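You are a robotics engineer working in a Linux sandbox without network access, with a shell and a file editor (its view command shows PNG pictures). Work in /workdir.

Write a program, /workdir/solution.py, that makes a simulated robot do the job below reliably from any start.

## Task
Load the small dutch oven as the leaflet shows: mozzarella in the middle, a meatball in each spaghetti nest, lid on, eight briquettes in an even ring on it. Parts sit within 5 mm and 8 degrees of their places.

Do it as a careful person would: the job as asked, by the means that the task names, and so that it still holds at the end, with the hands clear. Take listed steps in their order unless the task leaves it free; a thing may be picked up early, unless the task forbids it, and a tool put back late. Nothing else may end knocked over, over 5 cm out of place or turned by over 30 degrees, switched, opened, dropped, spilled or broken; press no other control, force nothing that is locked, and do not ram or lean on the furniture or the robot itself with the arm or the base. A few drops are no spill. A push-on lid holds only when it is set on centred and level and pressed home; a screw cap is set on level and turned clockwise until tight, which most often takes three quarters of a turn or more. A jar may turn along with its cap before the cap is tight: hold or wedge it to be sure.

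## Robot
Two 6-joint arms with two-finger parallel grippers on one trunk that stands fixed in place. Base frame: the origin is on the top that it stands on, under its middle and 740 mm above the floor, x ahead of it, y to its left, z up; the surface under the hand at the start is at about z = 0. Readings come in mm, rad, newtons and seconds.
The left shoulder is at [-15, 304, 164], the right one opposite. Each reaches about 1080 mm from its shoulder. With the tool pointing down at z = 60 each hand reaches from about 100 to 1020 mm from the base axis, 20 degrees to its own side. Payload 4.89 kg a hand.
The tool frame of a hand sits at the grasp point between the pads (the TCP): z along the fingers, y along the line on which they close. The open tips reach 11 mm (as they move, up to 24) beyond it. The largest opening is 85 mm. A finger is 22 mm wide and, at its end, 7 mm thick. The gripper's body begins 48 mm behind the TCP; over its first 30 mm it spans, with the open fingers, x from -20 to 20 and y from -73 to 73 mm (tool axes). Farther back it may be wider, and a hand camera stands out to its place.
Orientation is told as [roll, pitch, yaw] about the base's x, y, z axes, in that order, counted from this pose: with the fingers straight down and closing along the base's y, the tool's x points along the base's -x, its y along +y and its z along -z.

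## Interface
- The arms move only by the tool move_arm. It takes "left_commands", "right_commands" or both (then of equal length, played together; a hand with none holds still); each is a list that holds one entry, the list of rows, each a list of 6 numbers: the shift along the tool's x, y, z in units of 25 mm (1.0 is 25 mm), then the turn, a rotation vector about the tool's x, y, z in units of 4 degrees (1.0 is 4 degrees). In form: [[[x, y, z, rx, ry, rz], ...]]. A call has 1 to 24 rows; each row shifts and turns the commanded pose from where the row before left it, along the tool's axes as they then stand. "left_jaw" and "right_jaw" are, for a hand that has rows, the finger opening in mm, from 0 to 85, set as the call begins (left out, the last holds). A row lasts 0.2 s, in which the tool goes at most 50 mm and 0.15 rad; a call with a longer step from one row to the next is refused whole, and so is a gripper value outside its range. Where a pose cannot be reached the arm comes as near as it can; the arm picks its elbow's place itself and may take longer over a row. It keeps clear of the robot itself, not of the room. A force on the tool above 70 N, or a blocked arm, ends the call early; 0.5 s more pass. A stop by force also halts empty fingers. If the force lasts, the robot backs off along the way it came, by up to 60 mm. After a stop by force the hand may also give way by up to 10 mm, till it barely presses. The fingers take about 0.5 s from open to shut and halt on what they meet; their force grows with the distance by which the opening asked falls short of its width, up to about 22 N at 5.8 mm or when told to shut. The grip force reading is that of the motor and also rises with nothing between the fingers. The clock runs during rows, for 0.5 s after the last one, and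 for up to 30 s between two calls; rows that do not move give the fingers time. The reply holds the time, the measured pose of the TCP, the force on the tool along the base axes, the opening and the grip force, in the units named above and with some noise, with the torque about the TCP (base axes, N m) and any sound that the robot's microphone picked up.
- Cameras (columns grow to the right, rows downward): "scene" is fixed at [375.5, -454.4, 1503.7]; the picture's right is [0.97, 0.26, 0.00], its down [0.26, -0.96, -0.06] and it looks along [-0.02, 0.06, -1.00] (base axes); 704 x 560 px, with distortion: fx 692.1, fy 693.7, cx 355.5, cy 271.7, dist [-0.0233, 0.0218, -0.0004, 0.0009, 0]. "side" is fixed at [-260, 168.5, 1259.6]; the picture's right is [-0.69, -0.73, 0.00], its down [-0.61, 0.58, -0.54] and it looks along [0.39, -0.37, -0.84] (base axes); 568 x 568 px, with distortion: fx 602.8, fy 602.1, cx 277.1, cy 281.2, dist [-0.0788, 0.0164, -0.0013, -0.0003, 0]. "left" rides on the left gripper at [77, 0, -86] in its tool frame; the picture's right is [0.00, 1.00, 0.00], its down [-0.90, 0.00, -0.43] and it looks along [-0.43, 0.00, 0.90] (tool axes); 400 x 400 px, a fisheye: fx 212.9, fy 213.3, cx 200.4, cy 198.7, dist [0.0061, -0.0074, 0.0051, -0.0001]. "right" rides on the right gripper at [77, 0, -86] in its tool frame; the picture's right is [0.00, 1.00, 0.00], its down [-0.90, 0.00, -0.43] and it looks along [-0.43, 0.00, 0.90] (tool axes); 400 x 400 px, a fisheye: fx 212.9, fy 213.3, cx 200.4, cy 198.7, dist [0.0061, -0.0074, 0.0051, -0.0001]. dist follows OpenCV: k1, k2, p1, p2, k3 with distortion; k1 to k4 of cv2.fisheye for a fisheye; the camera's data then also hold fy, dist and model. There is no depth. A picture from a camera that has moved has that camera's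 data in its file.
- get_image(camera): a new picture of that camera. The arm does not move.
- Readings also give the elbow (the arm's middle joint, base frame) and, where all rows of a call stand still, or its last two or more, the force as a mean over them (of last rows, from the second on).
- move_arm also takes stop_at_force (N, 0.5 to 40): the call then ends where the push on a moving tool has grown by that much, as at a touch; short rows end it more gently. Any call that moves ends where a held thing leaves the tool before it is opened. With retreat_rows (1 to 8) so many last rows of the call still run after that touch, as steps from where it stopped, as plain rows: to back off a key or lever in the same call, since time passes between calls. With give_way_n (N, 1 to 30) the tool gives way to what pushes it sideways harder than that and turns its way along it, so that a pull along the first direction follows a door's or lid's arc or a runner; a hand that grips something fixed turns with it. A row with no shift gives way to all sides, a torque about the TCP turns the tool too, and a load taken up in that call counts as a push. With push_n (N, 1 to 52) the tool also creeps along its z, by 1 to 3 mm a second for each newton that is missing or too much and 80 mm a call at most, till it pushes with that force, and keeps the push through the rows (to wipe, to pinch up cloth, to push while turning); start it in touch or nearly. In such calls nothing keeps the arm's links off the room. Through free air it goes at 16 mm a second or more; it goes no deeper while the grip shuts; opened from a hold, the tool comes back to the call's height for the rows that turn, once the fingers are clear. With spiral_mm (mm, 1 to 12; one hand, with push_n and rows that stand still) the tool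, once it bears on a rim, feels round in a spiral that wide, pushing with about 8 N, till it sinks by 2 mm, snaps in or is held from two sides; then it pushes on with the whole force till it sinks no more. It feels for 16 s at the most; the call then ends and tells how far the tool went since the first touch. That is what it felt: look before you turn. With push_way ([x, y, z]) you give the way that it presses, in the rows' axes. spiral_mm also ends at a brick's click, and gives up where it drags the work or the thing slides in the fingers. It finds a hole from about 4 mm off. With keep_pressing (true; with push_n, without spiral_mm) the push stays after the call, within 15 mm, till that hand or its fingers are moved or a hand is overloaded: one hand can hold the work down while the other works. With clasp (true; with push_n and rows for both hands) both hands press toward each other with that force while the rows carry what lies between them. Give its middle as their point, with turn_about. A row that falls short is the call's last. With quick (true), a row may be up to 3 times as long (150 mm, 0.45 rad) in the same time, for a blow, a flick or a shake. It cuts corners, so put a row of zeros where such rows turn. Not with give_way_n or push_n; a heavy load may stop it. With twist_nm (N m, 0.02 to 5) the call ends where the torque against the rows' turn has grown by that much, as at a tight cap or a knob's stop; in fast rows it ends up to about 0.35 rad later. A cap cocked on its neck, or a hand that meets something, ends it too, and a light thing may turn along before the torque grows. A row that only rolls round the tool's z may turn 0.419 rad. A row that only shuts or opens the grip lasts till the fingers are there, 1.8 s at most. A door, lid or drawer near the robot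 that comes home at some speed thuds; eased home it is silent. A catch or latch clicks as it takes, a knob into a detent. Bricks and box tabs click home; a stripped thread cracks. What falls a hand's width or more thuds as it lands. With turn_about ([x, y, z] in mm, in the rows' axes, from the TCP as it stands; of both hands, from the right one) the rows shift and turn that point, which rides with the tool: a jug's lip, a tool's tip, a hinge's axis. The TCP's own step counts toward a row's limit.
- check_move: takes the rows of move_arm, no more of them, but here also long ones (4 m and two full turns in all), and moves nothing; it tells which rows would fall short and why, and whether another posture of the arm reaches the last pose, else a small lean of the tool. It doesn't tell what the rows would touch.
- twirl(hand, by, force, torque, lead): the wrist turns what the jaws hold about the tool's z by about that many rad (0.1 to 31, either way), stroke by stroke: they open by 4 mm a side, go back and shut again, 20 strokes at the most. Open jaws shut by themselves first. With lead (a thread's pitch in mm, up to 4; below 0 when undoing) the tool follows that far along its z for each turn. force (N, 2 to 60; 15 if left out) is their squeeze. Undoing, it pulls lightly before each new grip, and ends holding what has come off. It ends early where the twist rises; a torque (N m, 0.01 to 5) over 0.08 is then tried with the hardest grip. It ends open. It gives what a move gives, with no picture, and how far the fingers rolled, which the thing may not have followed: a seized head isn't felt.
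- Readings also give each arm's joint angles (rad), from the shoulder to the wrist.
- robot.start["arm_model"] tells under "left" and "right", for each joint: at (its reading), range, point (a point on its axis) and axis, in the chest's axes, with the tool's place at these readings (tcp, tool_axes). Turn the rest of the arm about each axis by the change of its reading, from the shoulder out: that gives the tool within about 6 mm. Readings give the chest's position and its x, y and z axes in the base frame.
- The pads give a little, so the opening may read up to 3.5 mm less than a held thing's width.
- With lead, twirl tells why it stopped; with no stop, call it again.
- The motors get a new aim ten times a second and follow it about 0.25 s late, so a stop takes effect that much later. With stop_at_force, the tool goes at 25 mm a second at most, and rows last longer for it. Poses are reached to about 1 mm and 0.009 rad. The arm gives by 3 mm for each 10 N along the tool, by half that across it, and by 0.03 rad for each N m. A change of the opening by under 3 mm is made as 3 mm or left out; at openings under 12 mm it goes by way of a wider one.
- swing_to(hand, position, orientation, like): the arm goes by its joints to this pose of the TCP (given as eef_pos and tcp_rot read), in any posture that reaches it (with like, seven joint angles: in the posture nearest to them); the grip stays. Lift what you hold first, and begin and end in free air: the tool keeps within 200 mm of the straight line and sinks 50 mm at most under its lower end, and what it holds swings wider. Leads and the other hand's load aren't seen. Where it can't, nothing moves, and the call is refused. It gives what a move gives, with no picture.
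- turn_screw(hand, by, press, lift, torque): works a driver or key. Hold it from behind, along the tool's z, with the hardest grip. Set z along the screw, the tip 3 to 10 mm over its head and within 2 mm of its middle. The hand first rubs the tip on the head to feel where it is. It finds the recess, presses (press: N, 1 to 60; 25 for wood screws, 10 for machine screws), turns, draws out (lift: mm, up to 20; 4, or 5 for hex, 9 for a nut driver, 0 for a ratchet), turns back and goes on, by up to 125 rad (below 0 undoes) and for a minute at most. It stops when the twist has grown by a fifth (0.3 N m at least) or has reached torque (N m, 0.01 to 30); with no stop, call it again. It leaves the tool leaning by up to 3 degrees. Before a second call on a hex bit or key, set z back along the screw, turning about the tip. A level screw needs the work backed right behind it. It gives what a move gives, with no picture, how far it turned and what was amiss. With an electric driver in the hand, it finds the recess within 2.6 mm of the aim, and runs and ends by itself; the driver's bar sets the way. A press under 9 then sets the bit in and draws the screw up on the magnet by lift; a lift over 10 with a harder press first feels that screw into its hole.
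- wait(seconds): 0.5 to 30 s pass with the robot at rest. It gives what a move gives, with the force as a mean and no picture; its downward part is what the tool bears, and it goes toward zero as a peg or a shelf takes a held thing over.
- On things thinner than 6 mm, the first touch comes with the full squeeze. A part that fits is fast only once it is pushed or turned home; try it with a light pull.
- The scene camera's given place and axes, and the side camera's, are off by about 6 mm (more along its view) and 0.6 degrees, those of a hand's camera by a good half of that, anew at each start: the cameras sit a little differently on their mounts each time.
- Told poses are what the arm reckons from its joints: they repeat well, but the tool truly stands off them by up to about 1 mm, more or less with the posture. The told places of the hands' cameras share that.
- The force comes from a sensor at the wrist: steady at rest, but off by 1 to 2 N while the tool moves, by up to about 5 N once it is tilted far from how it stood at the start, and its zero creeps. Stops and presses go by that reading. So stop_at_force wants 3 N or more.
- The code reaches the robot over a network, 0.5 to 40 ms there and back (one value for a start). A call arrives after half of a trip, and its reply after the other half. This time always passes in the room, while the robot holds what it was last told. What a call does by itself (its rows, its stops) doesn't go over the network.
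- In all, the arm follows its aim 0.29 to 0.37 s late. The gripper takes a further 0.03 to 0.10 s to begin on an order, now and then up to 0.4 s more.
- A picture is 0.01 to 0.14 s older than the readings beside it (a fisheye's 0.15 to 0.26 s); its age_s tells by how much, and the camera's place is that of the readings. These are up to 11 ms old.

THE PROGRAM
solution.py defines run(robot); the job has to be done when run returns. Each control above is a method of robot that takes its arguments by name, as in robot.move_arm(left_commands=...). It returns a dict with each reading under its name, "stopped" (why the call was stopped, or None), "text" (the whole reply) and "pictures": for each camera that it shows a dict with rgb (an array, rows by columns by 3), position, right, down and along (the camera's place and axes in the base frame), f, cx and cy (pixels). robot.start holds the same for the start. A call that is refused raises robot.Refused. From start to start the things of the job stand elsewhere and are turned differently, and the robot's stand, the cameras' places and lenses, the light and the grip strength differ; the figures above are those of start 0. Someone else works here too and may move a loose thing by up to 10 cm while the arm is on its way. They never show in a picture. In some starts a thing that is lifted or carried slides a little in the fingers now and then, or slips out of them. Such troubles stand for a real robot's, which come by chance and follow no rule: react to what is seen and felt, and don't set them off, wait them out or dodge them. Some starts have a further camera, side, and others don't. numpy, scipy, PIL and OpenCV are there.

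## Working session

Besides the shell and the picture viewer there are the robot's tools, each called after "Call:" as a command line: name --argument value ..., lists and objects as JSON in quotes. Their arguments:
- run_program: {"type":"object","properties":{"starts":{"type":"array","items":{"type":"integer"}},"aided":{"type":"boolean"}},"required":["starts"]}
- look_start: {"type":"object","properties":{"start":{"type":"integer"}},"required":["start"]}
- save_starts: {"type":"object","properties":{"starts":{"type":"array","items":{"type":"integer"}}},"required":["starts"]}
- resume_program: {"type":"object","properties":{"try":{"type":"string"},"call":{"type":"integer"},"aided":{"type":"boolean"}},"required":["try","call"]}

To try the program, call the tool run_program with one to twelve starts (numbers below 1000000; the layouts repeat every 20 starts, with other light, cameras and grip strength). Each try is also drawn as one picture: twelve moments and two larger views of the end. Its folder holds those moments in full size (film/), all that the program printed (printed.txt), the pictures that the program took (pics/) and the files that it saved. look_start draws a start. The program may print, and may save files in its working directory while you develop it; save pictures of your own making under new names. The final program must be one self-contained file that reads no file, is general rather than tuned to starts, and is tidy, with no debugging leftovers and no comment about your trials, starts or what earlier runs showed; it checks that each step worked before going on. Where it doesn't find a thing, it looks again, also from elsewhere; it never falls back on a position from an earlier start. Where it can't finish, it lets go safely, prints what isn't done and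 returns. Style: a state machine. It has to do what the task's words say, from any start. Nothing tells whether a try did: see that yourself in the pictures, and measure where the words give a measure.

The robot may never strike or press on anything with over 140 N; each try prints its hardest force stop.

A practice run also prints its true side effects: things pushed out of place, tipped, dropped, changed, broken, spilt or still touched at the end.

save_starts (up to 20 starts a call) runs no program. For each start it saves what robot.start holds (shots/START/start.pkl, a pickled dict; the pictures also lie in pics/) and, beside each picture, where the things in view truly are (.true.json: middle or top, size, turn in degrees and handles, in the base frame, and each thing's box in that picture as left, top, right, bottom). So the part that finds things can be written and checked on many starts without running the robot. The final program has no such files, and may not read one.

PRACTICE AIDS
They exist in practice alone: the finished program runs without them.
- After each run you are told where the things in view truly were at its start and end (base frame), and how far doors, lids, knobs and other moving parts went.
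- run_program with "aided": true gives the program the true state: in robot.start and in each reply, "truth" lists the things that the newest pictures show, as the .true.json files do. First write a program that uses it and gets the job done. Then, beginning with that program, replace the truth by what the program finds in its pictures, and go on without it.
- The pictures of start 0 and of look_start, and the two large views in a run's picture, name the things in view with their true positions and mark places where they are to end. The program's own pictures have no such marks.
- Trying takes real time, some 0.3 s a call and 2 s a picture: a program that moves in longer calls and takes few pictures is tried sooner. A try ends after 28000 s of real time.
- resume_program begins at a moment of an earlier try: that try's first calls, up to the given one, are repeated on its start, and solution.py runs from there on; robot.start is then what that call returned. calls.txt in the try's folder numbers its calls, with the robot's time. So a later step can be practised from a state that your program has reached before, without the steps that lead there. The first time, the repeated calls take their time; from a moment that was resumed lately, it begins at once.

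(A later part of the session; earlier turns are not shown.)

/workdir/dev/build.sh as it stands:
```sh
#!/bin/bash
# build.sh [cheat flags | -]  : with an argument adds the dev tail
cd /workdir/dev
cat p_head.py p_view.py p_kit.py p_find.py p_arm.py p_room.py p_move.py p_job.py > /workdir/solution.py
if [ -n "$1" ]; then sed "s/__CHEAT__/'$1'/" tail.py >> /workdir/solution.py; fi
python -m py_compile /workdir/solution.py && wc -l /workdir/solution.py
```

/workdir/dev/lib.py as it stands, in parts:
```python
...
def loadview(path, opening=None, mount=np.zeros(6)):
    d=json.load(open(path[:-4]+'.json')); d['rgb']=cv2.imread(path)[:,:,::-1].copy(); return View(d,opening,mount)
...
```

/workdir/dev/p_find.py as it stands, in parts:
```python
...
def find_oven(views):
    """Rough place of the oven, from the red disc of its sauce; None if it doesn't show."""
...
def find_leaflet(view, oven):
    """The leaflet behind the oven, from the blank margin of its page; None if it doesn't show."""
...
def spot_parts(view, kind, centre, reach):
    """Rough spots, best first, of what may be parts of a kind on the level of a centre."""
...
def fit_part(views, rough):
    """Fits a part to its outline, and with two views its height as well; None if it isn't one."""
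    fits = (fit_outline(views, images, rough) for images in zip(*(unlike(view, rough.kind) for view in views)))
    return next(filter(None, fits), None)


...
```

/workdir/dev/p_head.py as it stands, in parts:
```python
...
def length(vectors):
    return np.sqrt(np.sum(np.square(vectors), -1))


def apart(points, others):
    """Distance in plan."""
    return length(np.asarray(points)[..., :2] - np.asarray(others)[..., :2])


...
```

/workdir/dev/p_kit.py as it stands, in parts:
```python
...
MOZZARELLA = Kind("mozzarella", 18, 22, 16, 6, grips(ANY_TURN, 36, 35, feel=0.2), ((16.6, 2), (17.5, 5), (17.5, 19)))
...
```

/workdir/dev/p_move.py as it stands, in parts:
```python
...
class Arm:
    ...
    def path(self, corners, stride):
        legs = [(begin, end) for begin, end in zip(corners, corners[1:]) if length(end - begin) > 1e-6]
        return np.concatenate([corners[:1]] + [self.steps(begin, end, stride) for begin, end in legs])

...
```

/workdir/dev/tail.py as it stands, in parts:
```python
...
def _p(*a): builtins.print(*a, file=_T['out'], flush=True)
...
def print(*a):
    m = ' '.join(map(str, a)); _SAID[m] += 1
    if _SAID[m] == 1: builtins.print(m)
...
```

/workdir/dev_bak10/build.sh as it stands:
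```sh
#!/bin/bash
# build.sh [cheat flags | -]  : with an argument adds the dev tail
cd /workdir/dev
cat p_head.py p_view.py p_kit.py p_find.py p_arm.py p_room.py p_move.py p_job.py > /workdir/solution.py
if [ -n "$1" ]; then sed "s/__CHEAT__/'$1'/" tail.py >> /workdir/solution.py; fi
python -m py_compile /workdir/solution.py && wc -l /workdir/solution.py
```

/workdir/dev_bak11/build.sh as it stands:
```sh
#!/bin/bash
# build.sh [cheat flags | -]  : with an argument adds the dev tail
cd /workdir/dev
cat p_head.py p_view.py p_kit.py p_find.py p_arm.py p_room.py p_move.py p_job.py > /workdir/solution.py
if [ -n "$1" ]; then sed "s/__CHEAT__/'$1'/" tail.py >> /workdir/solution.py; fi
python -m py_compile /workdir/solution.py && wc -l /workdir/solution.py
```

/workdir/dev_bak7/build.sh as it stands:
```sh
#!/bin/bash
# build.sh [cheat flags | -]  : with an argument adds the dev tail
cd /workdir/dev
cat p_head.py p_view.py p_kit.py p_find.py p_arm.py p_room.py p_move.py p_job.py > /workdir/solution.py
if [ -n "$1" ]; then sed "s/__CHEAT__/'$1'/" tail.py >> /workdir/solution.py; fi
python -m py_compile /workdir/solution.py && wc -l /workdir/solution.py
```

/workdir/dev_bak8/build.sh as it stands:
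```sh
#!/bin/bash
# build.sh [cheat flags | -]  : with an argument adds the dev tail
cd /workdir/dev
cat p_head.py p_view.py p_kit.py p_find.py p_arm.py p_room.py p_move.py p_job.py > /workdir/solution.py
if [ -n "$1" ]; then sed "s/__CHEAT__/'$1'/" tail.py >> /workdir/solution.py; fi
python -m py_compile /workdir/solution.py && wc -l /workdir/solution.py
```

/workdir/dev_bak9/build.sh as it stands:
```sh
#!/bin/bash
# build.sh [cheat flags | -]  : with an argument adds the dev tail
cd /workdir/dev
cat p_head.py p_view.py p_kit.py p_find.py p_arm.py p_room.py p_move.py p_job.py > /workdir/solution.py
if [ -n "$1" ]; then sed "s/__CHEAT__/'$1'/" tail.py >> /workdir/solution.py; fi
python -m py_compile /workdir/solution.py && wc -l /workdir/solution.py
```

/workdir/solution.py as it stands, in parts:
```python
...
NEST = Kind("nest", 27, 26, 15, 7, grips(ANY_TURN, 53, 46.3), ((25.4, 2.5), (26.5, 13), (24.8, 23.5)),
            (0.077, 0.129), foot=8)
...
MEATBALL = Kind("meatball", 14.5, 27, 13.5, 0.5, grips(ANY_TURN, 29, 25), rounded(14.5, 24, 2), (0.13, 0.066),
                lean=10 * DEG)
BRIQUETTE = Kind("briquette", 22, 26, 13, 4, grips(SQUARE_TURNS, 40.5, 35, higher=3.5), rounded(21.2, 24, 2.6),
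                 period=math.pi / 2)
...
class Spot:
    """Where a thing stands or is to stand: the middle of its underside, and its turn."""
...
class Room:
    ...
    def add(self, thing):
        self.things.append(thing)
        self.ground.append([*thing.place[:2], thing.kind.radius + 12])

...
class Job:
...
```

```bash
cd /workdir/dev; cat > t78.py <<'E'
from lib import *
from multiprocessing import Pool
D=pickle.load(open('mozz.pkl','rb'))
def one(d):
    cv2.setNumThreads(1)
    v=loadview(d['file'],d['opening'],np.zeros(6) if d['mount'] is None else d['mount']); P=d['P']
    F=[s for r in spot_parts(v,MOZZARELLA,P,130) if (s:=fit_part([v],r))]
    hit=[s for s in F if apart(s.place,P)<9]
    return (*(hit[0].place-P)[:2],hit[0].match) if hit else (np.nan,)*3, [(d['run'],os.path.basename(d['file'])[:3],d['state'],(s.place-P).round().tolist(),round(float(s.match),2)) for s in F if apart(s.place,P)>=9]
if __name__=='__main__':
    with Pool(2) as p: R=p.map(one,D)
    for st in ('search','approach','pick','inspect','049'):
        E=np.array([r[0] for r,d in zip(R,D) if d['state']==st and d['shows']]); ok=np.isfinite(E[:,0]); e=length(E[ok,:2])
        print('  %-8s found %d/%d err mean %.2f max %.2f  q mean %.2f'%(st,ok.sum(),len(E),e.mean(),e.max(),E[ok,2].mean()))
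    for r in R:
        for g in r[1]: print(g)
E
python t78.py; python -W error - <<'E'
from lib import *
R=pickle.load(open('rooms.pkl','rb')); worst=0
for d in sorted(glob.glob('../runs/04[69]_*'))+sorted(glob.glob('../runs/03[2-6]_*')):
    s=int(d.split('start')[1]); fs=glob.glob(d+'/pics/000_*.png')
    if not fs: continue
    vs=[loadview(f,85 if 't.png' in f else None) for f in fs]
    p=find_oven(vs); e=apart(p,R[s%20][0]) if p is not None else 999
    hands=sorted([v for v in vs if v.fisheye],key=lambda v:apart(v.place,p)); lf=find_leaflet(hands[0],p) or find_leaflet(hands[1],p)
    print(s,int(e),lf and int(apart(lf.place,R[s%20][1])),end=' | ')
E
```

```text
  search   found 76/90 err mean 1.85 max 4.44  q mean 0.91
  approach found 161/161 err mean 0.94 max 2.98  q mean 0.98
  pick     found 131/152 err mean 1.03 max 2.95  q mean 0.98
  inspect  found 107/107 err mean 0.97 max 2.53  q mean 0.99
  049      found 15/17 err mean 3.98 max 8.06  q mean 0.93
('015_start44', '071', 'search', [32.0, 28.0, -0.0], 0.77)
('015_start51', '250', 'pick', [36.0, -34.0, 0.0], 0.77)
('015_start59', '056', 'pick', [81.0, 30.0, 0.0], 0.79)
('035_start99', '065', 'pick', [81.0, 29.0, 0.0], 0.79)
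115 14 7 | 116 6 2 | 117 7 5 | 118 7 5 | 119 5 7 | 120 4 11 | 121 7 1 | 122 6 4 | 123 11 6 | 124 14 8 | 125 10 6 | 126 7 1 | 134 7 8 | 135 7 2 | 136 16 2 | 137 4 8 | 138 5 9 | 139 6 8 | 140 14 11 | 141 5 1 | 142 4 10 | 143 14 8 | 72 14 5 | 80 11 8 | 81 6 2 | 83 18 11 | 84 5 1 | 86 11 6 | 87 6 2 | 89 5 5 | 91 6 10 | 96 11 9 | 102 10 3 | 77 7 2 | 80 11 8 | 83 18 11 | 86 11 6 | 91 6 10 | 98 12 7 | 99 6 8 | 103 5 7 | 104 11 1 | 105 11 10 | 106 5 7 | 107 5 5 | 108 6 6 | 109 6 4 | 110 1 1 | 111 1 9 | 112 7 2 | 113 6 6 | 114 1 12 | Exception ignored in: <_io.FileIO name='/workdir/dev/p_head.py' mode='rb' closefd=True>
Traceback (most recent call last):
  File "/workdir/dev/lib.py", line 4, in <module>
    if os.path.exists(_f): exec(compile(open(_f).read(),_f,'exec'))
ResourceWarning: unclosed file <_io.TextIOWrapper name='/workdir/dev/p_head.py' mode='r' encoding='UTF-8'>
Exception ignored in: <_io.FileIO name='/workdir/dev/p_view.py' mode='rb' closefd=True>
Traceback (most recent call last):
  File "/workdir/dev/lib.py", line 4, in <module>
    if os.path.exists(_f): exec(compile(open(_f).read(),_f,'exec'))
ResourceWarning: unclosed file <_io.TextIOWrapper name='/workdir/dev/p_view.py' mode='r' encoding='UTF-8'>
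Exception ignored in: <_io.FileIO name='/workdir/dev/p_kit.py' mode='rb' closefd=True>
Traceback (most recent call last):
  File "/workdir/dev/lib.py", line 4, in <module>
    if os.path.exists(_f): exec(compile(open(_f).read(),_f,'exec'))
ResourceWarning: unclosed file <_io.TextIOWrapper name='/workdir/dev/p_kit.py' mode='r' encoding='UTF-8'>
Exception ignored in: <_io.FileIO name='/workdir/dev/p_find.py' mode='rb' closefd=True>
Traceback (most recent call last):
  File "/workdir/dev/lib.py", line 4, in <module>
    if os.path.exists(_f): exec(compile(open(_f).read(),_f,'exec'))
ResourceWarning: unclosed file <_io.TextIOWrapper name='/workdir/dev/p_find.py' mode='r' encoding='UTF-8'>
Exception ignored in: <_io.FileIO name='/workdir/dev/p_arm.py' mode='rb' closefd=True>
Traceback (most recent call last):
  File "/workdir/dev/lib.py", line 4, in <module>
    if os.path.exists(_f): exec(compile(open(_f).read(),_f,'exec'))
ResourceWarning: unclosed file <_io.TextIOWrapper name='/workdir/dev/p_arm.py' mode='r' encoding='UTF-8'>
Exception ignored in: <_io.FileIO name='/workdir/dev/p_room.py' mode='rb' closefd=True>
Traceback (most recent call last):
  File "/workdir/dev/lib.py", line 4, in <module>
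    if os.path.exists(_f): exec(compile(open(_f).read(),_f,'exec'))
ResourceWarning: unclosed file <_io.TextIOWrapper name='/workdir/dev/p_room.py' mode='r' encoding='UTF-8'>
Exception ignored in: <_io.FileIO name='/workdir/dev/p_move.py' mode='rb' closefd=True>
Traceback (most recent call last):
  File "/workdir/dev/lib.py", line 4, in <module>
    if os.path.exists(_f): exec(compile(open(_f).read(),_f,'exec'))
ResourceWarning: unclosed file <_io.TextIOWrapper name='/workdir/dev/p_move.py' mode='r' encoding='UTF-8'>
Exception ignored in: <_io.FileIO name='/workdir/dev/p_job.py' mode='rb' closefd=True>
Traceback (most recent call last):
  File "/workdir/dev/lib.py", line 4, in <module>
    if os.path.exists(_f): exec(compile(open(_f).read(),_f,'exec'))
ResourceWarning: unclosed file <_io.TextIOWrapper name='/workdir/dev/p_job.py' mode='r' encoding='UTF-8'>
Exception ignored in: <_io.FileIO name='rooms.pkl' mode='rb' closefd=True>
Traceback (most recent call last):
  File "<stdin>", line 2, in <module>
ResourceWarning: unclosed file <_io.BufferedReader name='rooms.pkl'>
Exception ignored in: <_io.FileIO name='../runs/046_start115/pics/000_scene.json' mode='rb' closefd=True>
Traceback (most recent call last):
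  File "/workdir/dev/lib.py", line 7, in loadview
    d=json.load(open(path[:-4]+'.json')); d['rgb']=cv2.imread(path)[:,:,::-1].copy(); return View(d,opening,mount)
ResourceWarning: unclosed file <_io.TextIOWrapper name='../runs/046_start115/pics/000_scene.json' mode='r' encoding='UTF-8'>
Exception ignored in: <_io.FileIO name='../runs/046_start115/pics/000_left.json' mode='rb' closefd=True>
Traceback (most recent call last):
  File "/workdir/dev/lib.py", line 7, in loadview
    d=json.load(open(path[:-4]+'.json')); d['rgb']=cv2.imread(path)[:,:,::-1].copy(); return View(d,opening,mount)
ResourceWarning: unclosed file <_io.TextIOWrapper name='../runs/046_start115/pics/000_left.json' mode='r' encoding='UTF-8'>
Exception ignored in: <_io.FileIO name='../runs/046_start115/pics/000_right.json' mode='rb' closefd=True>
Traceback (most recent call last):
  File "/workdir/dev/lib.py", line 7, in loadview
    d=json.load(open(path[:-4]+'.json')); d['rgb']=cv2.imread(path)[:,:,::-1].copy(); return View(d,opening,mount)
ResourceWarning: unclosed file <_io.TextIOWrapper name='../runs/046_start115/pics/000_right.json' mode='r' encoding='UTF-8'>
Exception ignored in: <_io.FileIO name='../runs/046_start115/pics/000_side.json' mode='rb' closefd=True>
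Traceback (most recent call last):
  File "/workdir/dev/lib.py", line 7, in loadview
    d=json.load(open(path[:-4]+'.json')); d['rgb']=cv2.imread(path)[:,:,::-1].copy(); return View(d,opening,mount)
ResourceWarning: unclosed file <_io.TextIOWrapper name='../runs/046_start115/pics/000_side.json' mode='r' encoding='UTF-8'>
Exception ignored in: <_io.FileIO name='../runs/046_start116/pics/000_scene.json' mode='rb' closefd=True>
Traceback (most recent call last):
  File "/workdir/dev/lib.py", line 7, in loadview
    d=json.load(open(path[:-4]+'.json')); d['rgb']=cv2.imread(path)[:,:,::-1].copy(); return View(d,opening,mount)
ResourceWarning: unclosed file <_io.TextIOWrapper name='../runs/046_start116/pics/000_scene.json' mode='r' encoding='UTF-8'>
Exception ignored in: <_io.FileIO name='../runs/046_start116/pics/000_left.json' mode='rb' closefd=True>
Traceback (most recent call last):
  File "/workdir/dev/lib.py", line 7, in loadview
    d=json.load(open(path[:-4]+'.json')); d['rgb']=cv2.imread(path)[:,:,::-1].copy(); return View(d,opening,mount)
ResourceWarning: unclosed file <_io.TextIOWrapper name='../runs/046_start116/pics/000_left.json' mode='r' encoding='UTF-8'>
Exception ignored in: <_io.FileIO name='../runs/046_start116/pics/000_right.json' mode='rb' closefd=True>
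Traceback (most recent call last):
  File "/workdir/dev/lib.py", line 7, in loadview
    d=json.load(open(path[:-4]+'.json')); d['rgb']=cv2.imread(path)[:,:,::-1].copy(); return View(d,opening,mount)
ResourceWarning: unclosed file <_io.TextIOWrapper name='../runs/046_start116/pics/000_right.json' mode='r' encoding='UTF-8'>
Exception ignored in: <_io.FileIO name='../runs/046_start116/pics/000_side.json' mode='rb' closefd=True>
Traceback (most recent call last):
  File "/workdir/dev/lib.py", line 7, in loadview
    d=json.load(open(path[:-4]+'.json')); d['rgb']=cv2.imread(path)[:,:,::-1].copy(); return View(d,opening,mount)
ResourceWarning: unclosed file <_io.TextIOWrapper name='../runs/046_start116/pics/000_side.json' mode='r' encoding='UTF-8'>
Exception ignored in: <_io.FileIO name='../runs/046_start117/pics/000_scene.json' mode='rb' closefd=True>
Traceback (most recent call last):
  File "/workdir/dev/lib.py", line 7, in loadview
    d=json.load(open(path[:-4]+'.json')); d['rgb']=cv2.imread(path)[:,:,::-1].copy(); return View(d,opening,mount)
ResourceWarning: unclosed file <_io.TextIOWrapper name='../runs/046_start117/pics/000_scene.json' mode='r' encoding='UTF-8'>
Exception ignored in: <_io.FileIO name='../runs/046_start117/pics/000_left.json' mode='rb' closefd=True>
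Traceback (most recent call last):
  File "/workdir/dev/lib.py", line 7, in loadview
    d=json.load(open(path[:-4]+'.json')); d['rgb']=cv2.imread(path)[:,:,::-1].copy(); return View(d,opening,mount)
ResourceWarning: unclosed file <_io.TextIOWrapper name='../runs/046_start117/pics/000_left.json' mode='r' encoding='UTF-8'>
Exception ignored in: <_io.FileIO name='../runs/046_start117/pics/000_right.json' mode='rb' closefd=True>
Traceback (most recent call last):
  File "/workdir/dev/lib.py", line 7, in loadview
    d=json.load(open(path[:-4]+'.json')); d['rgb']=cv2.imread(path)[:,:,::-1].copy(); return View(d,opening,mount)
ResourceWarning: unclosed file <_io.TextIOWrapper name='../runs/046_start117/pics/000_right.json' mode='r' encoding='UTF-8'>
Exception ignored in: <_io.FileIO name='../runs/046_start117/pics/000_side.json' mode='rb' closefd=True>
Traceback (most recent call last):
  File "/workdir/dev/lib.py", line 7, in loadview
    d=json.load(open(path[:-4]+'.json')); d['rgb']=cv2.imread(path)[:,:,::-1].copy(); return View(d,opening,mount)
ResourceWarning: unclosed file <_io.TextIOWrapper name='../runs/046_start117/pics/000_side.json' mode='r' encoding='UTF-8'>
Exception ignored in: <_io.FileIO name='../runs/046_start118/pics/000_scene.json' mode='rb' closefd=True>
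Traceback (most recent call last):
  File "/workdir/dev/lib.py", line 7, in loadview
    d=json.load(open(path[:-4]+'.json')); d['rgb']=cv2.imread(path)[:,:,::-1].copy(); return View(d,opening,mount)
ResourceWarning: unclosed file <_io.TextIOWrapper name='../runs/046_start118/pics/000_scene.json' mode='r' encoding='UTF-8'>
Exception ignored in: <_io.FileIO name='../runs/046_start118/pics/000_left.json' mode='rb' closefd=True>
Traceback (most recent call last):
  File "/workdir/dev/lib.py", line 7, in loadview
    d=json.load(open(path[:-4]+'.json')); d['rgb']=cv2.imread(path)[:,:,::-1].copy(); return View(d,opening,mount)
ResourceWarning: unclosed file <_io.TextIOWrapper name='../runs/046_start118/pics/000_left.json' mode='r' encoding='UTF-8'>
Exception ignored in: <_io.FileIO name='../runs/046_start118/pics/000_right.json' mode='rb' closefd=True>
Traceback (most recent call last):
  File "/workdir/dev/lib.py", line 7, in loadview
    d=json.load(open(path[:-4]+'.json')); d['rgb']=cv2.imread(path)[:,:,::-1].copy(); return View(d,opening,mount)
ResourceWarning: unclosed file <_io.TextIOWrapper name='../runs/046_start118/pics/000_right.json' mode='r' encoding='UTF-8'>
Exception ignored in: <_io.FileIO name='../runs/046_start118/pics/000_side.json' mode='rb' closefd=True>
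Traceback (most recent call last):
  File "/workdir/dev/lib.py", line 7, in loadview
    d=json.load(open(path[:-4]+'.json')); d['rgb']=cv2.imread(path)[:,:,::-1].copy(); return View(d,opening,mount)
ResourceWarning: unclosed file <_io.TextIOWrapper name='../runs/046_start118/pics/000_side.json' mode='r' encoding='UTF-8'>
Exception ignored in: <_io.FileIO name='../runs/046_start119/pics/000_scene.json' mode='rb' closefd=True>
Traceback (most recent call last):
  File "/workdir/dev/lib.py", line 7, in loadview
    d=json.load(open(path[:-4]+'.json')); d['rgb']=cv2.imread(path)[:,:,::-1].copy(); return View(d,opening,mount)
ResourceWarning: unclosed file <_io.TextIOWrapper name='../runs/046_start119/pics/000_scene.json' mode='r' encoding='UTF-8'>
Exception ignored in: <_io.FileIO name='../runs/046_start119/pics/000_left.json' mode='rb' closefd=True>
Traceback (most recent call last):
  File "/workdir/dev/lib.py", line 7, in loadview
    d=json.load(open(path[:-4]+'.json')); d['rgb']=cv2.imread(path)[:,:,::-1].copy(); return View(d,opening,mount)
ResourceWarning: unclosed file <_io.TextIOWrapper name='../runs/046_start119/pics/000_left.json' mode='r' encoding='UTF-8'>
Exception ignored in: <_io.FileIO name='../runs/046_start119/pics/000_right.json' mode='rb' closefd=True>
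Traceback (most recent call last):
  File "/workdir/dev/lib.py", line 7, in loadview
    d=json.load(open(path[:-4]+'.json')); d['rgb']=cv2.imread(path)[:,:,::-1].copy(); return View(d,opening,mount)
ResourceWarning: unclosed file <_io.TextIOWrapper name='../runs/046_start119/pics/000_right.json' mode='r' encoding='UTF-8'>
Exception ignored in: <_io.FileIO name='../runs/046_start119/pics/000_side.json' mode='rb' closefd=True>
Traceback (most recent call last):
  File "/workdir/dev/lib.py", line 7, in loadview
    d=json.load(open(path[:-4]+'.json')); d['rgb']=cv2.imread(path)[:,:,::-1].copy(); return View(d,opening,mount)
ResourceWarning: unclosed file <_io.TextIOWrapper name='../runs/046_start119/pics/000_side.json' mode='r' encoding='UTF-8'>
Exception ignored in: <_io.FileIO name='../runs/046_start120/pics/000_scene.json' mode='rb' closefd=True>
Traceback (most recent call last):
  File "/workdir/dev/lib.py", line 7, in loadview
    d=json.load(open(path[:-4]+'.json')); d['rgb']=cv2.imread(path)[:,:,::-1].copy(); return View(d,opening,mount)
ResourceWarning: unclosed file <_io.TextIOWrapper name='../runs/046_start120/pics/000_scene.json' mode='r' encoding='UTF-8'>
Exception ignored in: <_io.FileIO name='../runs/046_start120/pics/000_left.json' mode='rb' closefd=True>
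Traceback (most recent call last):
  File "/workdir/dev/lib.py", line 7, in loadview
    d=json.load(open(path[:-4]+'.json')); d['rgb']=cv2.imread(path)[:,:,::-1].copy(); return View(d,opening,mount)
ResourceWarning: unclosed file <_io.TextIOWrapper name='../runs/046_start120/pics/000_left.json' mode='r' encoding='UTF-8'>
Exception ignored in: <_io.FileIO name='../runs/046_start120/pics/000_right.json' mode='rb' closefd=True>
Traceback (most recent call last):
  File "/workdir/dev/lib.py", line 7, in loadview
    d=json.load(open(path[:-4]+'.json')); d['rgb']=cv2.imread(path)[:,:,::-1].copy(); return View(d,opening,mount)
ResourceWarning: unclosed file <_io.TextIOWrapper name='../runs/046_start120/pics/000_right.json' mode='r' encoding='UTF-8'>
Exception ignored in: <_io.FileIO name='../runs/046_start120/pics/000_side.json' mode='rb' closefd=True>
Traceback (most recent call last):
  File "/workdir/dev/lib.py", line 7, in loadview
    d=json.load(open(path[:-4]+'.json')); d['rgb']=cv2.imread(path)[:,:,::-1].copy(); return View(d,opening,mount)
ResourceWarning: unclosed file <_io.TextIOWrapper name='../runs/046_start120/pics/000_side.json' mode='r' encoding='UTF-8'>
Exception ignored in: <_io.FileIO name='../runs/046_start121/pics/000_scene.json' mode='rb' closefd=True>
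Traceback (most recent call last):
  File "/workdir/dev/lib.py", line 7, in loadview
    d=json.load(open(path[:-4]+'.json')); d['rgb']=cv2.imread(path)[:,:,::-1].copy(); return View(d,opening,mount)
ResourceWarning: unclosed file <_io.TextIOWrapper name='../runs/046_start121/pics/000_scene.json' mode='r' encoding='UTF-8'>
Exception ignored in: <_io.FileIO name='../runs/046_start121/pics/000_left.json' mode='rb' closefd=True>
Traceback (most recent call last):
  File "/workdir/dev/lib.py", line 7, in loadview
    d=json.load(open(path[:-4]+'.json')); d['rgb']=cv2.imread(path)[:,:,::-1].copy(); return View(d,opening,mount)
ResourceWarning: unclosed file <_io.TextIOWrapper name='../runs/046_start121/pics/000_left.json' mode='r' encoding='UTF-8'>
Exception ignored in: <_io.FileIO name='../runs/046_start121/pics/000_right.json' mode='rb' closefd=True>
Traceback (most recent call last):
  File "/workdir/dev/lib.py", line 7, in loadview
    d=json.load(open(path[:-4]+'.json')); d['rgb']=cv2.imread(path)[:,:,::-1].copy(); return View(d,opening,mount)
< truncated lines 179-917 >
.../lib.py", line 7, in loadview
    d=json.load(open(path[:-4]+'.json')); d['rgb']=cv2.imread(path)[:,:,::-1].copy(); return View(d,opening,mount)
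ResourceWarning: unclosed file <_io.TextIOWrapper name='../runs/036_start106/pics/000_right.json' mode='r' encoding='UTF-8'>
Exception ignored in: <_io.FileIO name='../runs/036_start106/pics/000_side.json' mode='rb' closefd=True>
Traceback (most recent call last):
  File "/workdir/dev/lib.py", line 7, in loadview
    d=json.load(open(path[:-4]+'.json')); d['rgb']=cv2.imread(path)[:,:,::-1].copy(); return View(d,opening,mount)
ResourceWarning: unclosed file <_io.TextIOWrapper name='../runs/036_start106/pics/000_side.json' mode='r' encoding='UTF-8'>
Exception ignored in: <_io.FileIO name='../runs/036_start107/pics/000_scene.json' mode='rb' closefd=True>
Traceback (most recent call last):
  File "/workdir/dev/lib.py", line 7, in loadview
    d=json.load(open(path[:-4]+'.json')); d['rgb']=cv2.imread(path)[:,:,::-1].copy(); return View(d,opening,mount)
ResourceWarning: unclosed file <_io.TextIOWrapper name='../runs/036_start107/pics/000_scene.json' mode='r' encoding='UTF-8'>
Exception ignored in: <_io.FileIO name='../runs/036_start107/pics/000_left.json' mode='rb' closefd=True>
Traceback (most recent call last):
  File "/workdir/dev/lib.py", line 7, in loadview
    d=json.load(open(path[:-4]+'.json')); d['rgb']=cv2.imread(path)[:,:,::-1].copy(); return View(d,opening,mount)
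ResourceWarning: unclosed file <_io.TextIOWrapper name='../runs/036_start107/pics/000_left.json' mode='r' encoding='UTF-8'>
Exception ignored in: <_io.FileIO name='../runs/036_start107/pics/000_right.json' mode='rb' closefd=True>
Traceback (most recent call last):
  File "/workdir/dev/lib.py", line 7, in loadview
    d=json.load(open(path[:-4]+'.json')); d['rgb']=cv2.imread(path)[:,:,::-1].copy(); return View(d,opening,mount)
ResourceWarning: unclosed file <_io.TextIOWrapper name='../runs/036_start107/pics/000_right.json' mode='r' encoding='UTF-8'>
Exception ignored in: <_io.FileIO name='../runs/036_start107/pics/000_side.json' mode='rb' closefd=True>
Traceback (most recent call last):
  File "/workdir/dev/lib.py", line 7, in loadview
    d=json.load(open(path[:-4]+'.json')); d['rgb']=cv2.imread(path)[:,:,::-1].copy(); return View(d,opening,mount)
ResourceWarning: unclosed file <_io.TextIOWrapper name='../runs/036_start107/pics/000_side.json' mode='r' encoding='UTF-8'>
Exception ignored in: <_io.FileIO name='../runs/036_start108/pics/000_scene.json' mode='rb' closefd=True>
Traceback (most recent call last):
  File "/workdir/dev/lib.py", line 7, in loadview
    d=json.load(open(path[:-4]+'.json')); d['rgb']=cv2.imread(path)[:,:,::-1].copy(); return View(d,opening,mount)
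ResourceWarning: unclosed file <_io.TextIOWrapper name='../runs/036_start108/pics/000_scene.json' mode='r' encoding='UTF-8'>
Exception ignored in: <_io.FileIO name='../runs/036_start108/pics/000_left.json' mode='rb' closefd=True>
Traceback (most recent call last):
  File "/workdir/dev/lib.py", line 7, in loadview
    d=json.load(open(path[:-4]+'.json')); d['rgb']=cv2.imread(path)[:,:,::-1].copy(); return View(d,opening,mount)
ResourceWarning: unclosed file <_io.TextIOWrapper name='../runs/036_start108/pics/000_left.json' mode='r' encoding='UTF-8'>
Exception ignored in: <_io.FileIO name='../runs/036_start108/pics/000_right.json' mode='rb' closefd=True>
Traceback (most recent call last):
  File "/workdir/dev/lib.py", line 7, in loadview
    d=json.load(open(path[:-4]+'.json')); d['rgb']=cv2.imread(path)[:,:,::-1].copy(); return View(d,opening,mount)
ResourceWarning: unclosed file <_io.TextIOWrapper name='../runs/036_start108/pics/000_right.json' mode='r' encoding='UTF-8'>
Exception ignored in: <_io.FileIO name='../runs/036_start108/pics/000_side.json' mode='rb' closefd=True>
Traceback (most recent call last):
  File "/workdir/dev/lib.py", line 7, in loadview
    d=json.load(open(path[:-4]+'.json')); d['rgb']=cv2.imread(path)[:,:,::-1].copy(); return View(d,opening,mount)
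ResourceWarning: unclosed file <_io.TextIOWrapper name='../runs/036_start108/pics/000_side.json' mode='r' encoding='UTF-8'>
Exception ignored in: <_io.FileIO name='../runs/036_start109/pics/000_scene.json' mode='rb' closefd=True>
Traceback (most recent call last):
  File "/workdir/dev/lib.py", line 7, in loadview
    d=json.load(open(path[:-4]+'.json')); d['rgb']=cv2.imread(path)[:,:,::-1].copy(); return View(d,opening,mount)
ResourceWarning: unclosed file <_io.TextIOWrapper name='../runs/036_start109/pics/000_scene.json' mode='r' encoding='UTF-8'>
Exception ignored in: <_io.FileIO name='../runs/036_start109/pics/000_left.json' mode='rb' closefd=True>
Traceback (most recent call last):
  File "/workdir/dev/lib.py", line 7, in loadview
    d=json.load(open(path[:-4]+'.json')); d['rgb']=cv2.imread(path)[:,:,::-1].copy(); return View(d,opening,mount)
ResourceWarning: unclosed file <_io.TextIOWrapper name='../runs/036_start109/pics/000_left.json' mode='r' encoding='UTF-8'>
Exception ignored in: <_io.FileIO name='../runs/036_start109/pics/000_right.json' mode='rb' closefd=True>
Traceback (most recent call last):
  File "/workdir/dev/lib.py", line 7, in loadview
    d=json.load(open(path[:-4]+'.json')); d['rgb']=cv2.imread(path)[:,:,::-1].copy(); return View(d,opening,mount)
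ResourceWarning: unclosed file <_io.TextIOWrapper name='../runs/036_start109/pics/000_right.json' mode='r' encoding='UTF-8'>
Exception ignored in: <_io.FileIO name='../runs/036_start109/pics/000_side.json' mode='rb' closefd=True>
Traceback (most recent call last):
  File "/workdir/dev/lib.py", line 7, in loadview
    d=json.load(open(path[:-4]+'.json')); d['rgb']=cv2.imread(path)[:,:,::-1].copy(); return View(d,opening,mount)
ResourceWarning: unclosed file <_io.TextIOWrapper name='../runs/036_start109/pics/000_side.json' mode='r' encoding='UTF-8'>
Exception ignored in: <_io.FileIO name='../runs/036_start110/pics/000_scene.json' mode='rb' closefd=True>
Traceback (most recent call last):
  File "/workdir/dev/lib.py", line 7, in loadview
    d=json.load(open(path[:-4]+'.json')); d['rgb']=cv2.imread(path)[:,:,::-1].copy(); return View(d,opening,mount)
ResourceWarning: unclosed file <_io.TextIOWrapper name='../runs/036_start110/pics/000_scene.json' mode='r' encoding='UTF-8'>
Exception ignored in: <_io.FileIO name='../runs/036_start110/pics/000_left.json' mode='rb' closefd=True>
Traceback (most recent call last):
  File "/workdir/dev/lib.py", line 7, in loadview
    d=json.load(open(path[:-4]+'.json')); d['rgb']=cv2.imread(path)[:,:,::-1].copy(); return View(d,opening,mount)
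ResourceWarning: unclosed file <_io.TextIOWrapper name='../runs/036_start110/pics/000_left.json' mode='r' encoding='UTF-8'>
Exception ignored in: <_io.FileIO name='../runs/036_start110/pics/000_right.json' mode='rb' closefd=True>
Traceback (most recent call last):
  File "/workdir/dev/lib.py", line 7, in loadview
    d=json.load(open(path[:-4]+'.json')); d['rgb']=cv2.imread(path)[:,:,::-1].copy(); return View(d,opening,mount)
ResourceWarning: unclosed file <_io.TextIOWrapper name='../runs/036_start110/pics/000_right.json' mode='r' encoding='UTF-8'>
Exception ignored in: <_io.FileIO name='../runs/036_start110/pics/000_side.json' mode='rb' closefd=True>
Traceback (most recent call last):
  File "/workdir/dev/lib.py", line 7, in loadview
    d=json.load(open(path[:-4]+'.json')); d['rgb']=cv2.imread(path)[:,:,::-1].copy(); return View(d,opening,mount)
ResourceWarning: unclosed file <_io.TextIOWrapper name='../runs/036_start110/pics/000_side.json' mode='r' encoding='UTF-8'>
Exception ignored in: <_io.FileIO name='../runs/036_start111/pics/000_scene.json' mode='rb' closefd=True>
Traceback (most recent call last):
  File "/workdir/dev/lib.py", line 7, in loadview
    d=json.load(open(path[:-4]+'.json')); d['rgb']=cv2.imread(path)[:,:,::-1].copy(); return View(d,opening,mount)
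ResourceWarning: unclosed file <_io.TextIOWrapper name='../runs/036_start111/pics/000_scene.json' mode='r' encoding='UTF-8'>
Exception ignored in: <_io.FileIO name='../runs/036_start111/pics/000_left.json' mode='rb' closefd=True>
Traceback (most recent call last):
  File "/workdir/dev/lib.py", line 7, in loadview
    d=json.load(open(path[:-4]+'.json')); d['rgb']=cv2.imread(path)[:,:,::-1].copy(); return View(d,opening,mount)
ResourceWarning: unclosed file <_io.TextIOWrapper name='../runs/036_start111/pics/000_left.json' mode='r' encoding='UTF-8'>
Exception ignored in: <_io.FileIO name='../runs/036_start111/pics/000_right.json' mode='rb' closefd=True>
Traceback (most recent call last):
  File "/workdir/dev/lib.py", line 7, in loadview
    d=json.load(open(path[:-4]+'.json')); d['rgb']=cv2.imread(path)[:,:,::-1].copy(); return View(d,opening,mount)
ResourceWarning: unclosed file <_io.TextIOWrapper name='../runs/036_start111/pics/000_right.json' mode='r' encoding='UTF-8'>
Exception ignored in: <_io.FileIO name='../runs/036_start111/pics/000_side.json' mode='rb' closefd=True>
Traceback (most recent call last):
  File "/workdir/dev/lib.py", line 7, in loadview
    d=json.load(open(path[:-4]+'.json')); d['rgb']=cv2.imread(path)[:,:,::-1].copy(); return View(d,opening,mount)
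ResourceWarning: unclosed file <_io.TextIOWrapper name='../runs/036_start111/pics/000_side.json' mode='r' encoding='UTF-8'>
Exception ignored in: <_io.FileIO name='../runs/036_start112/pics/000_scene.json' mode='rb' closefd=True>
Traceback (most recent call last):
  File "/workdir/dev/lib.py", line 7, in loadview
    d=json.load(open(path[:-4]+'.json')); d['rgb']=cv2.imread(path)[:,:,::-1].copy(); return View(d,opening,mount)
ResourceWarning: unclosed file <_io.TextIOWrapper name='../runs/036_start112/pics/000_scene.json' mode='r' encoding='UTF-8'>
Exception ignored in: <_io.FileIO name='../runs/036_start112/pics/000_left.json' mode='rb' closefd=True>
Traceback (most recent call last):
  File "/workdir/dev/lib.py", line 7, in loadview
    d=json.load(open(path[:-4]+'.json')); d['rgb']=cv2.imread(path)[:,:,::-1].copy(); return View(d,opening,mount)
ResourceWarning: unclosed file <_io.TextIOWrapper name='../runs/036_start112/pics/000_left.json' mode='r' encoding='UTF-8'>
Exception ignored in: <_io.FileIO name='../runs/036_start112/pics/000_right.json' mode='rb' closefd=True>
Traceback (most recent call last):
  File "/workdir/dev/lib.py", line 7, in loadview
    d=json.load(open(path[:-4]+'.json')); d['rgb']=cv2.imread(path)[:,:,::-1].copy(); return View(d,opening,mount)
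ResourceWarning: unclosed file <_io.TextIOWrapper name='../runs/036_start112/pics/000_right.json' mode='r' encoding='UTF-8'>
Exception ignored in: <_io.FileIO name='../runs/036_start112/pics/000_side.json' mode='rb' closefd=True>
Traceback (most recent call last):
  File "/workdir/dev/lib.py", line 7, in loadview
    d=json.load(open(path[:-4]+'.json')); d['rgb']=cv2.imread(path)[:,:,::-1].copy(); return View(d,opening,mount)
ResourceWarning: unclosed file <_io.TextIOWrapper name='../runs/036_start112/pics/000_side.json' mode='r' encoding='UTF-8'>
Exception ignored in: <_io.FileIO name='../runs/036_start113/pics/000_scene.json' mode='rb' closefd=True>
Traceback (most recent call last):
  File "/workdir/dev/lib.py", line 7, in loadview
    d=json.load(open(path[:-4]+'.json')); d['rgb']=cv2.imread(path)[:,:,::-1].copy(); return View(d,opening,mount)
ResourceWarning: unclosed file <_io.TextIOWrapper name='../runs/036_start113/pics/000_scene.json' mode='r' encoding='UTF-8'>
Exception ignored in: <_io.FileIO name='../runs/036_start113/pics/000_left.json' mode='rb' closefd=True>
Traceback (most recent call last):
  File "/workdir/dev/lib.py", line 7, in loadview
    d=json.load(open(path[:-4]+'.json')); d['rgb']=cv2.imread(path)[:,:,::-1].copy(); return View(d,opening,mount)
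ResourceWarning: unclosed file <_io.TextIOWrapper name='../runs/036_start113/pics/000_left.json' mode='r' encoding='UTF-8'>
Exception ignored in: <_io.FileIO name='../runs/036_start113/pics/000_right.json' mode='rb' closefd=True>
Traceback (most recent call last):
  File "/workdir/dev/lib.py", line 7, in loadview
    d=json.load(open(path[:-4]+'.json')); d['rgb']=cv2.imread(path)[:,:,::-1].copy(); return View(d,opening,mount)
ResourceWarning: unclosed file <_io.TextIOWrapper name='../runs/036_start113/pics/000_right.json' mode='r' encoding='UTF-8'>
Exception ignored in: <_io.FileIO name='../runs/036_start113/pics/000_side.json' mode='rb' closefd=True>
Traceback (most recent call last):
  File "/workdir/dev/lib.py", line 7, in loadview
    d=json.load(open(path[:-4]+'.json')); d['rgb']=cv2.imread(path)[:,:,::-1].copy(); return View(d,opening,mount)
ResourceWarning: unclosed file <_io.TextIOWrapper name='../runs/036_start113/pics/000_side.json' mode='r' encoding='UTF-8'>
Exception ignored in: <_io.FileIO name='../runs/036_start114/pics/000_scene.json' mode='rb' closefd=True>
Traceback (most recent call last):
  File "/workdir/dev/lib.py", line 7, in loadview
    d=json.load(open(path[:-4]+'.json')); d['rgb']=cv2.imread(path)[:,:,::-1].copy(); return View(d,opening,mount)
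ResourceWarning: unclosed file <_io.TextIOWrapper name='../runs/036_start114/pics/000_scene.json' mode='r' encoding='UTF-8'>
Exception ignored in: <_io.FileIO name='../runs/036_start114/pics/000_left.json' mode='rb' closefd=True>
Traceback (most recent call last):
  File "/workdir/dev/lib.py", line 7, in loadview
    d=json.load(open(path[:-4]+'.json')); d['rgb']=cv2.imread(path)[:,:,::-1].copy(); return View(d,opening,mount)
ResourceWarning: unclosed file <_io.TextIOWrapper name='../runs/036_start114/pics/000_left.json' mode='r' encoding='UTF-8'>
Exception ignored in: <_io.FileIO name='../runs/036_start114/pics/000_right.json' mode='rb' closefd=True>
Traceback (most recent call last):
  File "/workdir/dev/lib.py", line 7, in loadview
    d=json.load(open(path[:-4]+'.json')); d['rgb']=cv2.imread(path)[:,:,::-1].copy(); return View(d,opening,mount)
ResourceWarning: unclosed file <_io.TextIOWrapper name='../runs/036_start114/pics/000_right.json' mode='r' encoding='UTF-8'>
Exception ignored in: <_io.FileIO name='../runs/036_start114/pics/000_side.json' mode='rb' closefd=True>
Traceback (most recent call last):
  File "/workdir/dev/lib.py", line 7, in loadview
    d=json.load(open(path[:-4]+'.json')); d['rgb']=cv2.imread(path)[:,:,::-1].copy(); return View(d,opening,mount)
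ResourceWarning: unclosed file <_io.TextIOWrapper name='../runs/036_start114/pics/000_side.json' mode='r' encoding='UTF-8'>
```

```bash
cd /workdir/dev; ./build.sh -
```

```text
1752 /workdir/solution.py
```

Call:
run_program --starts '[141,142,134]' --aided true

```text
start 141: the program ran to its end; ended at 775 s after 435 calls; force stops 0; side effects: none; picture: runs/054_start141/film.png
truly, at the start (base frame, mm): small oven lid middle [321.0, -518.0, 26.0], turned 98.0 degrees; mozzarella piece middle [195.0, 145.0, 15.0], turned 92.0 degrees; spaghetti nest middle [265.0, 140.0, 17.0], turned -88.0 degrees; frozen meatball middle [197.0, 85.0, 18.0], turned -88.0 degrees; spaghetti nest middle [269.0, 58.0, 17.0], turned -18.0 degrees; frozen meatball middle [200.0, 25.0, 18.0], turned 12.0 degrees; spaghetti nest middle [272.0, -24.0, 17.0], turned 52.0 degrees; frozen meatball middle [203.0, -35.0, 18.0], turned 112.0 degrees; quick-light briquette middle [479.0, 157.0, 17.0], turned -99.0 degrees; quick-light briquette middle [467.0, 90.0, 17.0], turned -94.0 degrees; quick-light briquette middle [456.0, 23.0, 17.0], turned -102.0 degrees; quick-light briquette middle [444.0, -44.0, 17.0], turned -104.0 degrees; quick-light briquette middle [546.0, 145.0, 17.0], turned -106.0 degrees; quick-light briquette middle [534.0, 78.0, 17.0], turned -106.0 degrees; quick-light briquette middle [523.0, 11.0, 17.0], turned -101.0 degrees; quick-light briquette middle [511.0, -56.0, 17.0], turned -106.0 degrees
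truly, at the end (base frame, mm): small oven lid middle [325.0, -249.0, 124.0], turned 90.0 degrees; mozzarella piece middle [325.0, -249.0, 44.0], turned 63.0 degrees; spaghetti nest middle [298.0, -294.0, 46.0], turned 33.0 degrees; frozen meatball middle [299.0, -203.0, 58.0], turned -118.0 degrees; spaghetti nest middle [299.0, -204.0, 46.0], turned -17.0 degrees; frozen meatball middle [375.0, -249.0, 58.0], turned -32.0 degrees; spaghetti nest middle [376.0, -249.0, 46.0], turned 22.0 degrees; frozen meatball middle [298.0, -294.0, 58.0], turned -155.0 degrees; quick-light briquette middle [396.0, -250.0, 123.0], turned -90.0 degrees; quick-light briquette middle [376.0, -300.0, 123.0], turned 135.0 degrees; quick-light briquette middle [326.0, -321.0, 123.0], turned 90.0 degrees; quick-light briquette middle [274.0, -299.0, 123.0], turned 45.0 degrees; quick-light briquette middle [375.0, -199.0, 123.0], turned -135.0 degrees; quick-light briquette middle [325.0, -177.0, 123.0], turned -180.0 degrees; quick-light briquette middle [274.0, -199.0, 123.0], turned -135.0 degrees; quick-light briquette middle [253.0, -250.0, 123.0], turned -180.0 degrees
The oven is loaded.
time 775 calls 435 pics 76 cpu 84 snags 0 retries {} repeats []

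start 142: the program ran to its end; ended at 704 s after 407 calls; force stops 0; side effects: none; picture: runs/054_start142/film.png
truly, at the start (base frame, mm): small oven lid middle [259.0, -828.0, 26.0], turned 150.0 degrees; mozzarella piece middle [225.0, -105.0, 15.0], turned 74.0 degrees; spaghetti nest middle [290.0, -132.0, 17.0], turned -106.0 degrees; frozen meatball middle [208.0, -163.0, 18.0], turned -106.0 degrees; spaghetti nest middle [268.0, -211.0, 17.0], turned -36.0 degrees; frozen meatball middle [192.0, -221.0, 18.0], turned -6.0 degrees; spaghetti nest middle [246.0, -290.0, 17.0], turned 34.0 degrees; frozen meatball middle [176.0, -279.0, 18.0], turned 94.0 degrees; quick-light briquette middle [439.0, -105.0, 17.0], turned -96.0 degrees; quick-light briquette middle [431.0, -173.0, 17.0], turned -92.0 degrees; quick-light briquette middle [422.0, -240.0, 17.0], turned -99.0 degrees; quick-light briquette middle [413.0, -307.0, 17.0], turned -102.0 degrees; quick-light briquette middle [507.0, -114.0, 17.0], turned -104.0 degrees; quick-light briquette middle [498.0, -181.0, 17.0], turned -103.0 degrees; quick-light briquette middle [489.0, -249.0, 17.0], turned -98.0 degrees; quick-light briquette middle [481.0, -316.0, 17.0], turned -104.0 degrees
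truly, at the end (base frame, mm): small oven lid middle [326.0, -499.0, 124.0], turned -90.0 degrees; mozzarella piece middle [325.0, -500.0, 44.0], turned 30.0 degrees; spaghetti nest middle [301.0, -545.0, 46.0], turned 30.0 degrees; frozen meatball middle [379.0, -499.0, 58.0], turned 178.0 degrees; spaghetti nest middle [378.0, -499.0, 46.0], turned -110.0 degrees; frozen meatball middle [298.0, -454.0, 58.0], turned -51.0 degrees; spaghetti nest middle [299.0, -455.0, 46.0], turned -68.0 degrees; frozen meatball middle [301.0, -544.0, 58.0], turned 19.0 degrees; quick-light briquette middle [398.0, -499.0, 123.0], turned 180.0 degrees; quick-light briquette middle [377.0, -549.0, 123.0], turned 135.0 degrees; quick-light briquette middle [326.0, -570.0, 123.0], turned 180.0 degrees; quick-light briquette middle [275.0, -550.0, 123.0], turned -44.0 degrees; quick-light briquette middle [377.0, -448.0, 123.0], turned -135.0 degrees; quick-light briquette middle [326.0, -427.0, 123.0], turned -179.0 degrees; quick-light briquette middle [275.0, -449.0, 123.0], turned 45.0 degrees; quick-light briquette middle [254.0, -499.0, 123.0], turned -90.0 degrees
The oven is loaded.
time 704 calls 407 pics 69 cpu 56 snags 0 retries {} repeats []

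start 134: the program ran to its end; ended at 770 s after 450 calls; force stops 0; side effects: none; picture: runs/054_start134/film.png
truly, at the start (base frame, mm): small oven lid middle [236.0, -800.0, 26.0], turned 38.0 degrees; mozzarella piece middle [144.0, -148.0, 15.0], turned 120.0 degrees; spaghetti nest middle [209.0, -120.0, 17.0], turned -60.0 degrees; frozen meatball middle [173.0, -200.0, 18.0], turned -60.0 degrees; spaghetti nest middle [249.0, -191.0, 17.0], turned 10.0 degrees; frozen meatball middle [203.0, -252.0, 18.0], turned 40.0 degrees; spaghetti nest middle [290.0, -263.0, 17.0], turned 80.0 degrees; frozen meatball middle [233.0, -304.0, 18.0], turned 140.0 degrees; quick-light briquette middle [465.0, -102.0, 17.0], turned -94.0 degrees; quick-light briquette middle [459.0, -169.0, 17.0], turned -90.0 degrees; quick-light briquette middle [453.0, -237.0, 17.0], turned -97.0 degrees; quick-light briquette middle [447.0, -305.0, 17.0], turned -100.0 degrees; quick-light briquette middle [533.0, -108.0, 17.0], turned -102.0 degrees; quick-light briquette middle [527.0, -175.0, 17.0], turned -101.0 degrees; quick-light briquette middle [521.0, -243.0, 17.0], turned -96.0 degrees; quick-light briquette middle [515.0, -311.0, 17.0], turned -102.0 degrees
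truly, at the end (base frame, mm): small oven lid middle [327.0, -499.0, 124.0], turned 91.0 degrees; mozzarella piece middle [326.0, -501.0, 44.0], turned 30.0 degrees; spaghetti nest middle [300.0, -543.0, 46.0], turned 31.0 degrees; frozen meatball middle [377.0, -500.0, 58.0], turned -135.0 degrees; spaghetti nest middle [300.0, -455.0, 46.0], turned -35.0 degrees; frozen meatball middle [298.0, -454.0, 58.0], turned -2.0 degrees; spaghetti nest middle [378.0, -500.0, 46.0], turned 21.0 degrees; frozen meatball middle [300.0, -544.0, 58.0], turned 78.0 degrees; quick-light briquette middle [397.0, -499.0, 123.0], turned -90.0 degrees; quick-light briquette middle [379.0, -547.0, 123.0], turned -135.0 degrees; quick-light briquette middle [326.0, -570.0, 123.0], turned -180.0 degrees; quick-light briquette middle [277.0, -549.0, 123.0], turned 45.0 degrees; quick-light briquette middle [376.0, -448.0, 123.0], turned 135.0 degrees; quick-light briquette middle [326.0, -429.0, 123.0], turned 0.0 degrees; quick-light briquette middle [275.0, -450.0, 123.0], turned 45.0 degrees; quick-light briquette middle [255.0, -500.0, 123.0], turned 0.0 degrees
The oven is loaded.
time 770 calls 450 pics 72 cpu 60 snags 0 retries {} repeats []
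```

```bash
cd /workdir/dev; cat xb.sh; cat > x14.py <<'E'

_pl = Job.place
_ONCE = set()
def _place(self):
    k = self.goal.kind
    off = {MEATBALL: (94, 80), NEST: (72, 120), BRIQUETTE: (70, 125), MOZZARELLA: (-60, -125)}.get(k)
    if off and k not in _ONCE:
        _ONCE.add(k); _p('   NOOK', k.name)
        p = self.room.oven.place + [*off, 0]
        if all(apart(p, t.place) > k.radius + t.kind.radius + 12 for t in self.room.things): self.goal = Spot(p, 0.0, k)
    return _pl(self)
Job.place = _place
E
./build.sh -; cat x14.py >> ../solution.py
```

```text
#!/bin/bash
cd /workdir/dev; cat p_head.py p_view.py p_kit.py p_find.py p_arm.py p_room.py p_move.py xhead.py $1 > ../solution.py
1752 /workdir/solution.py
```

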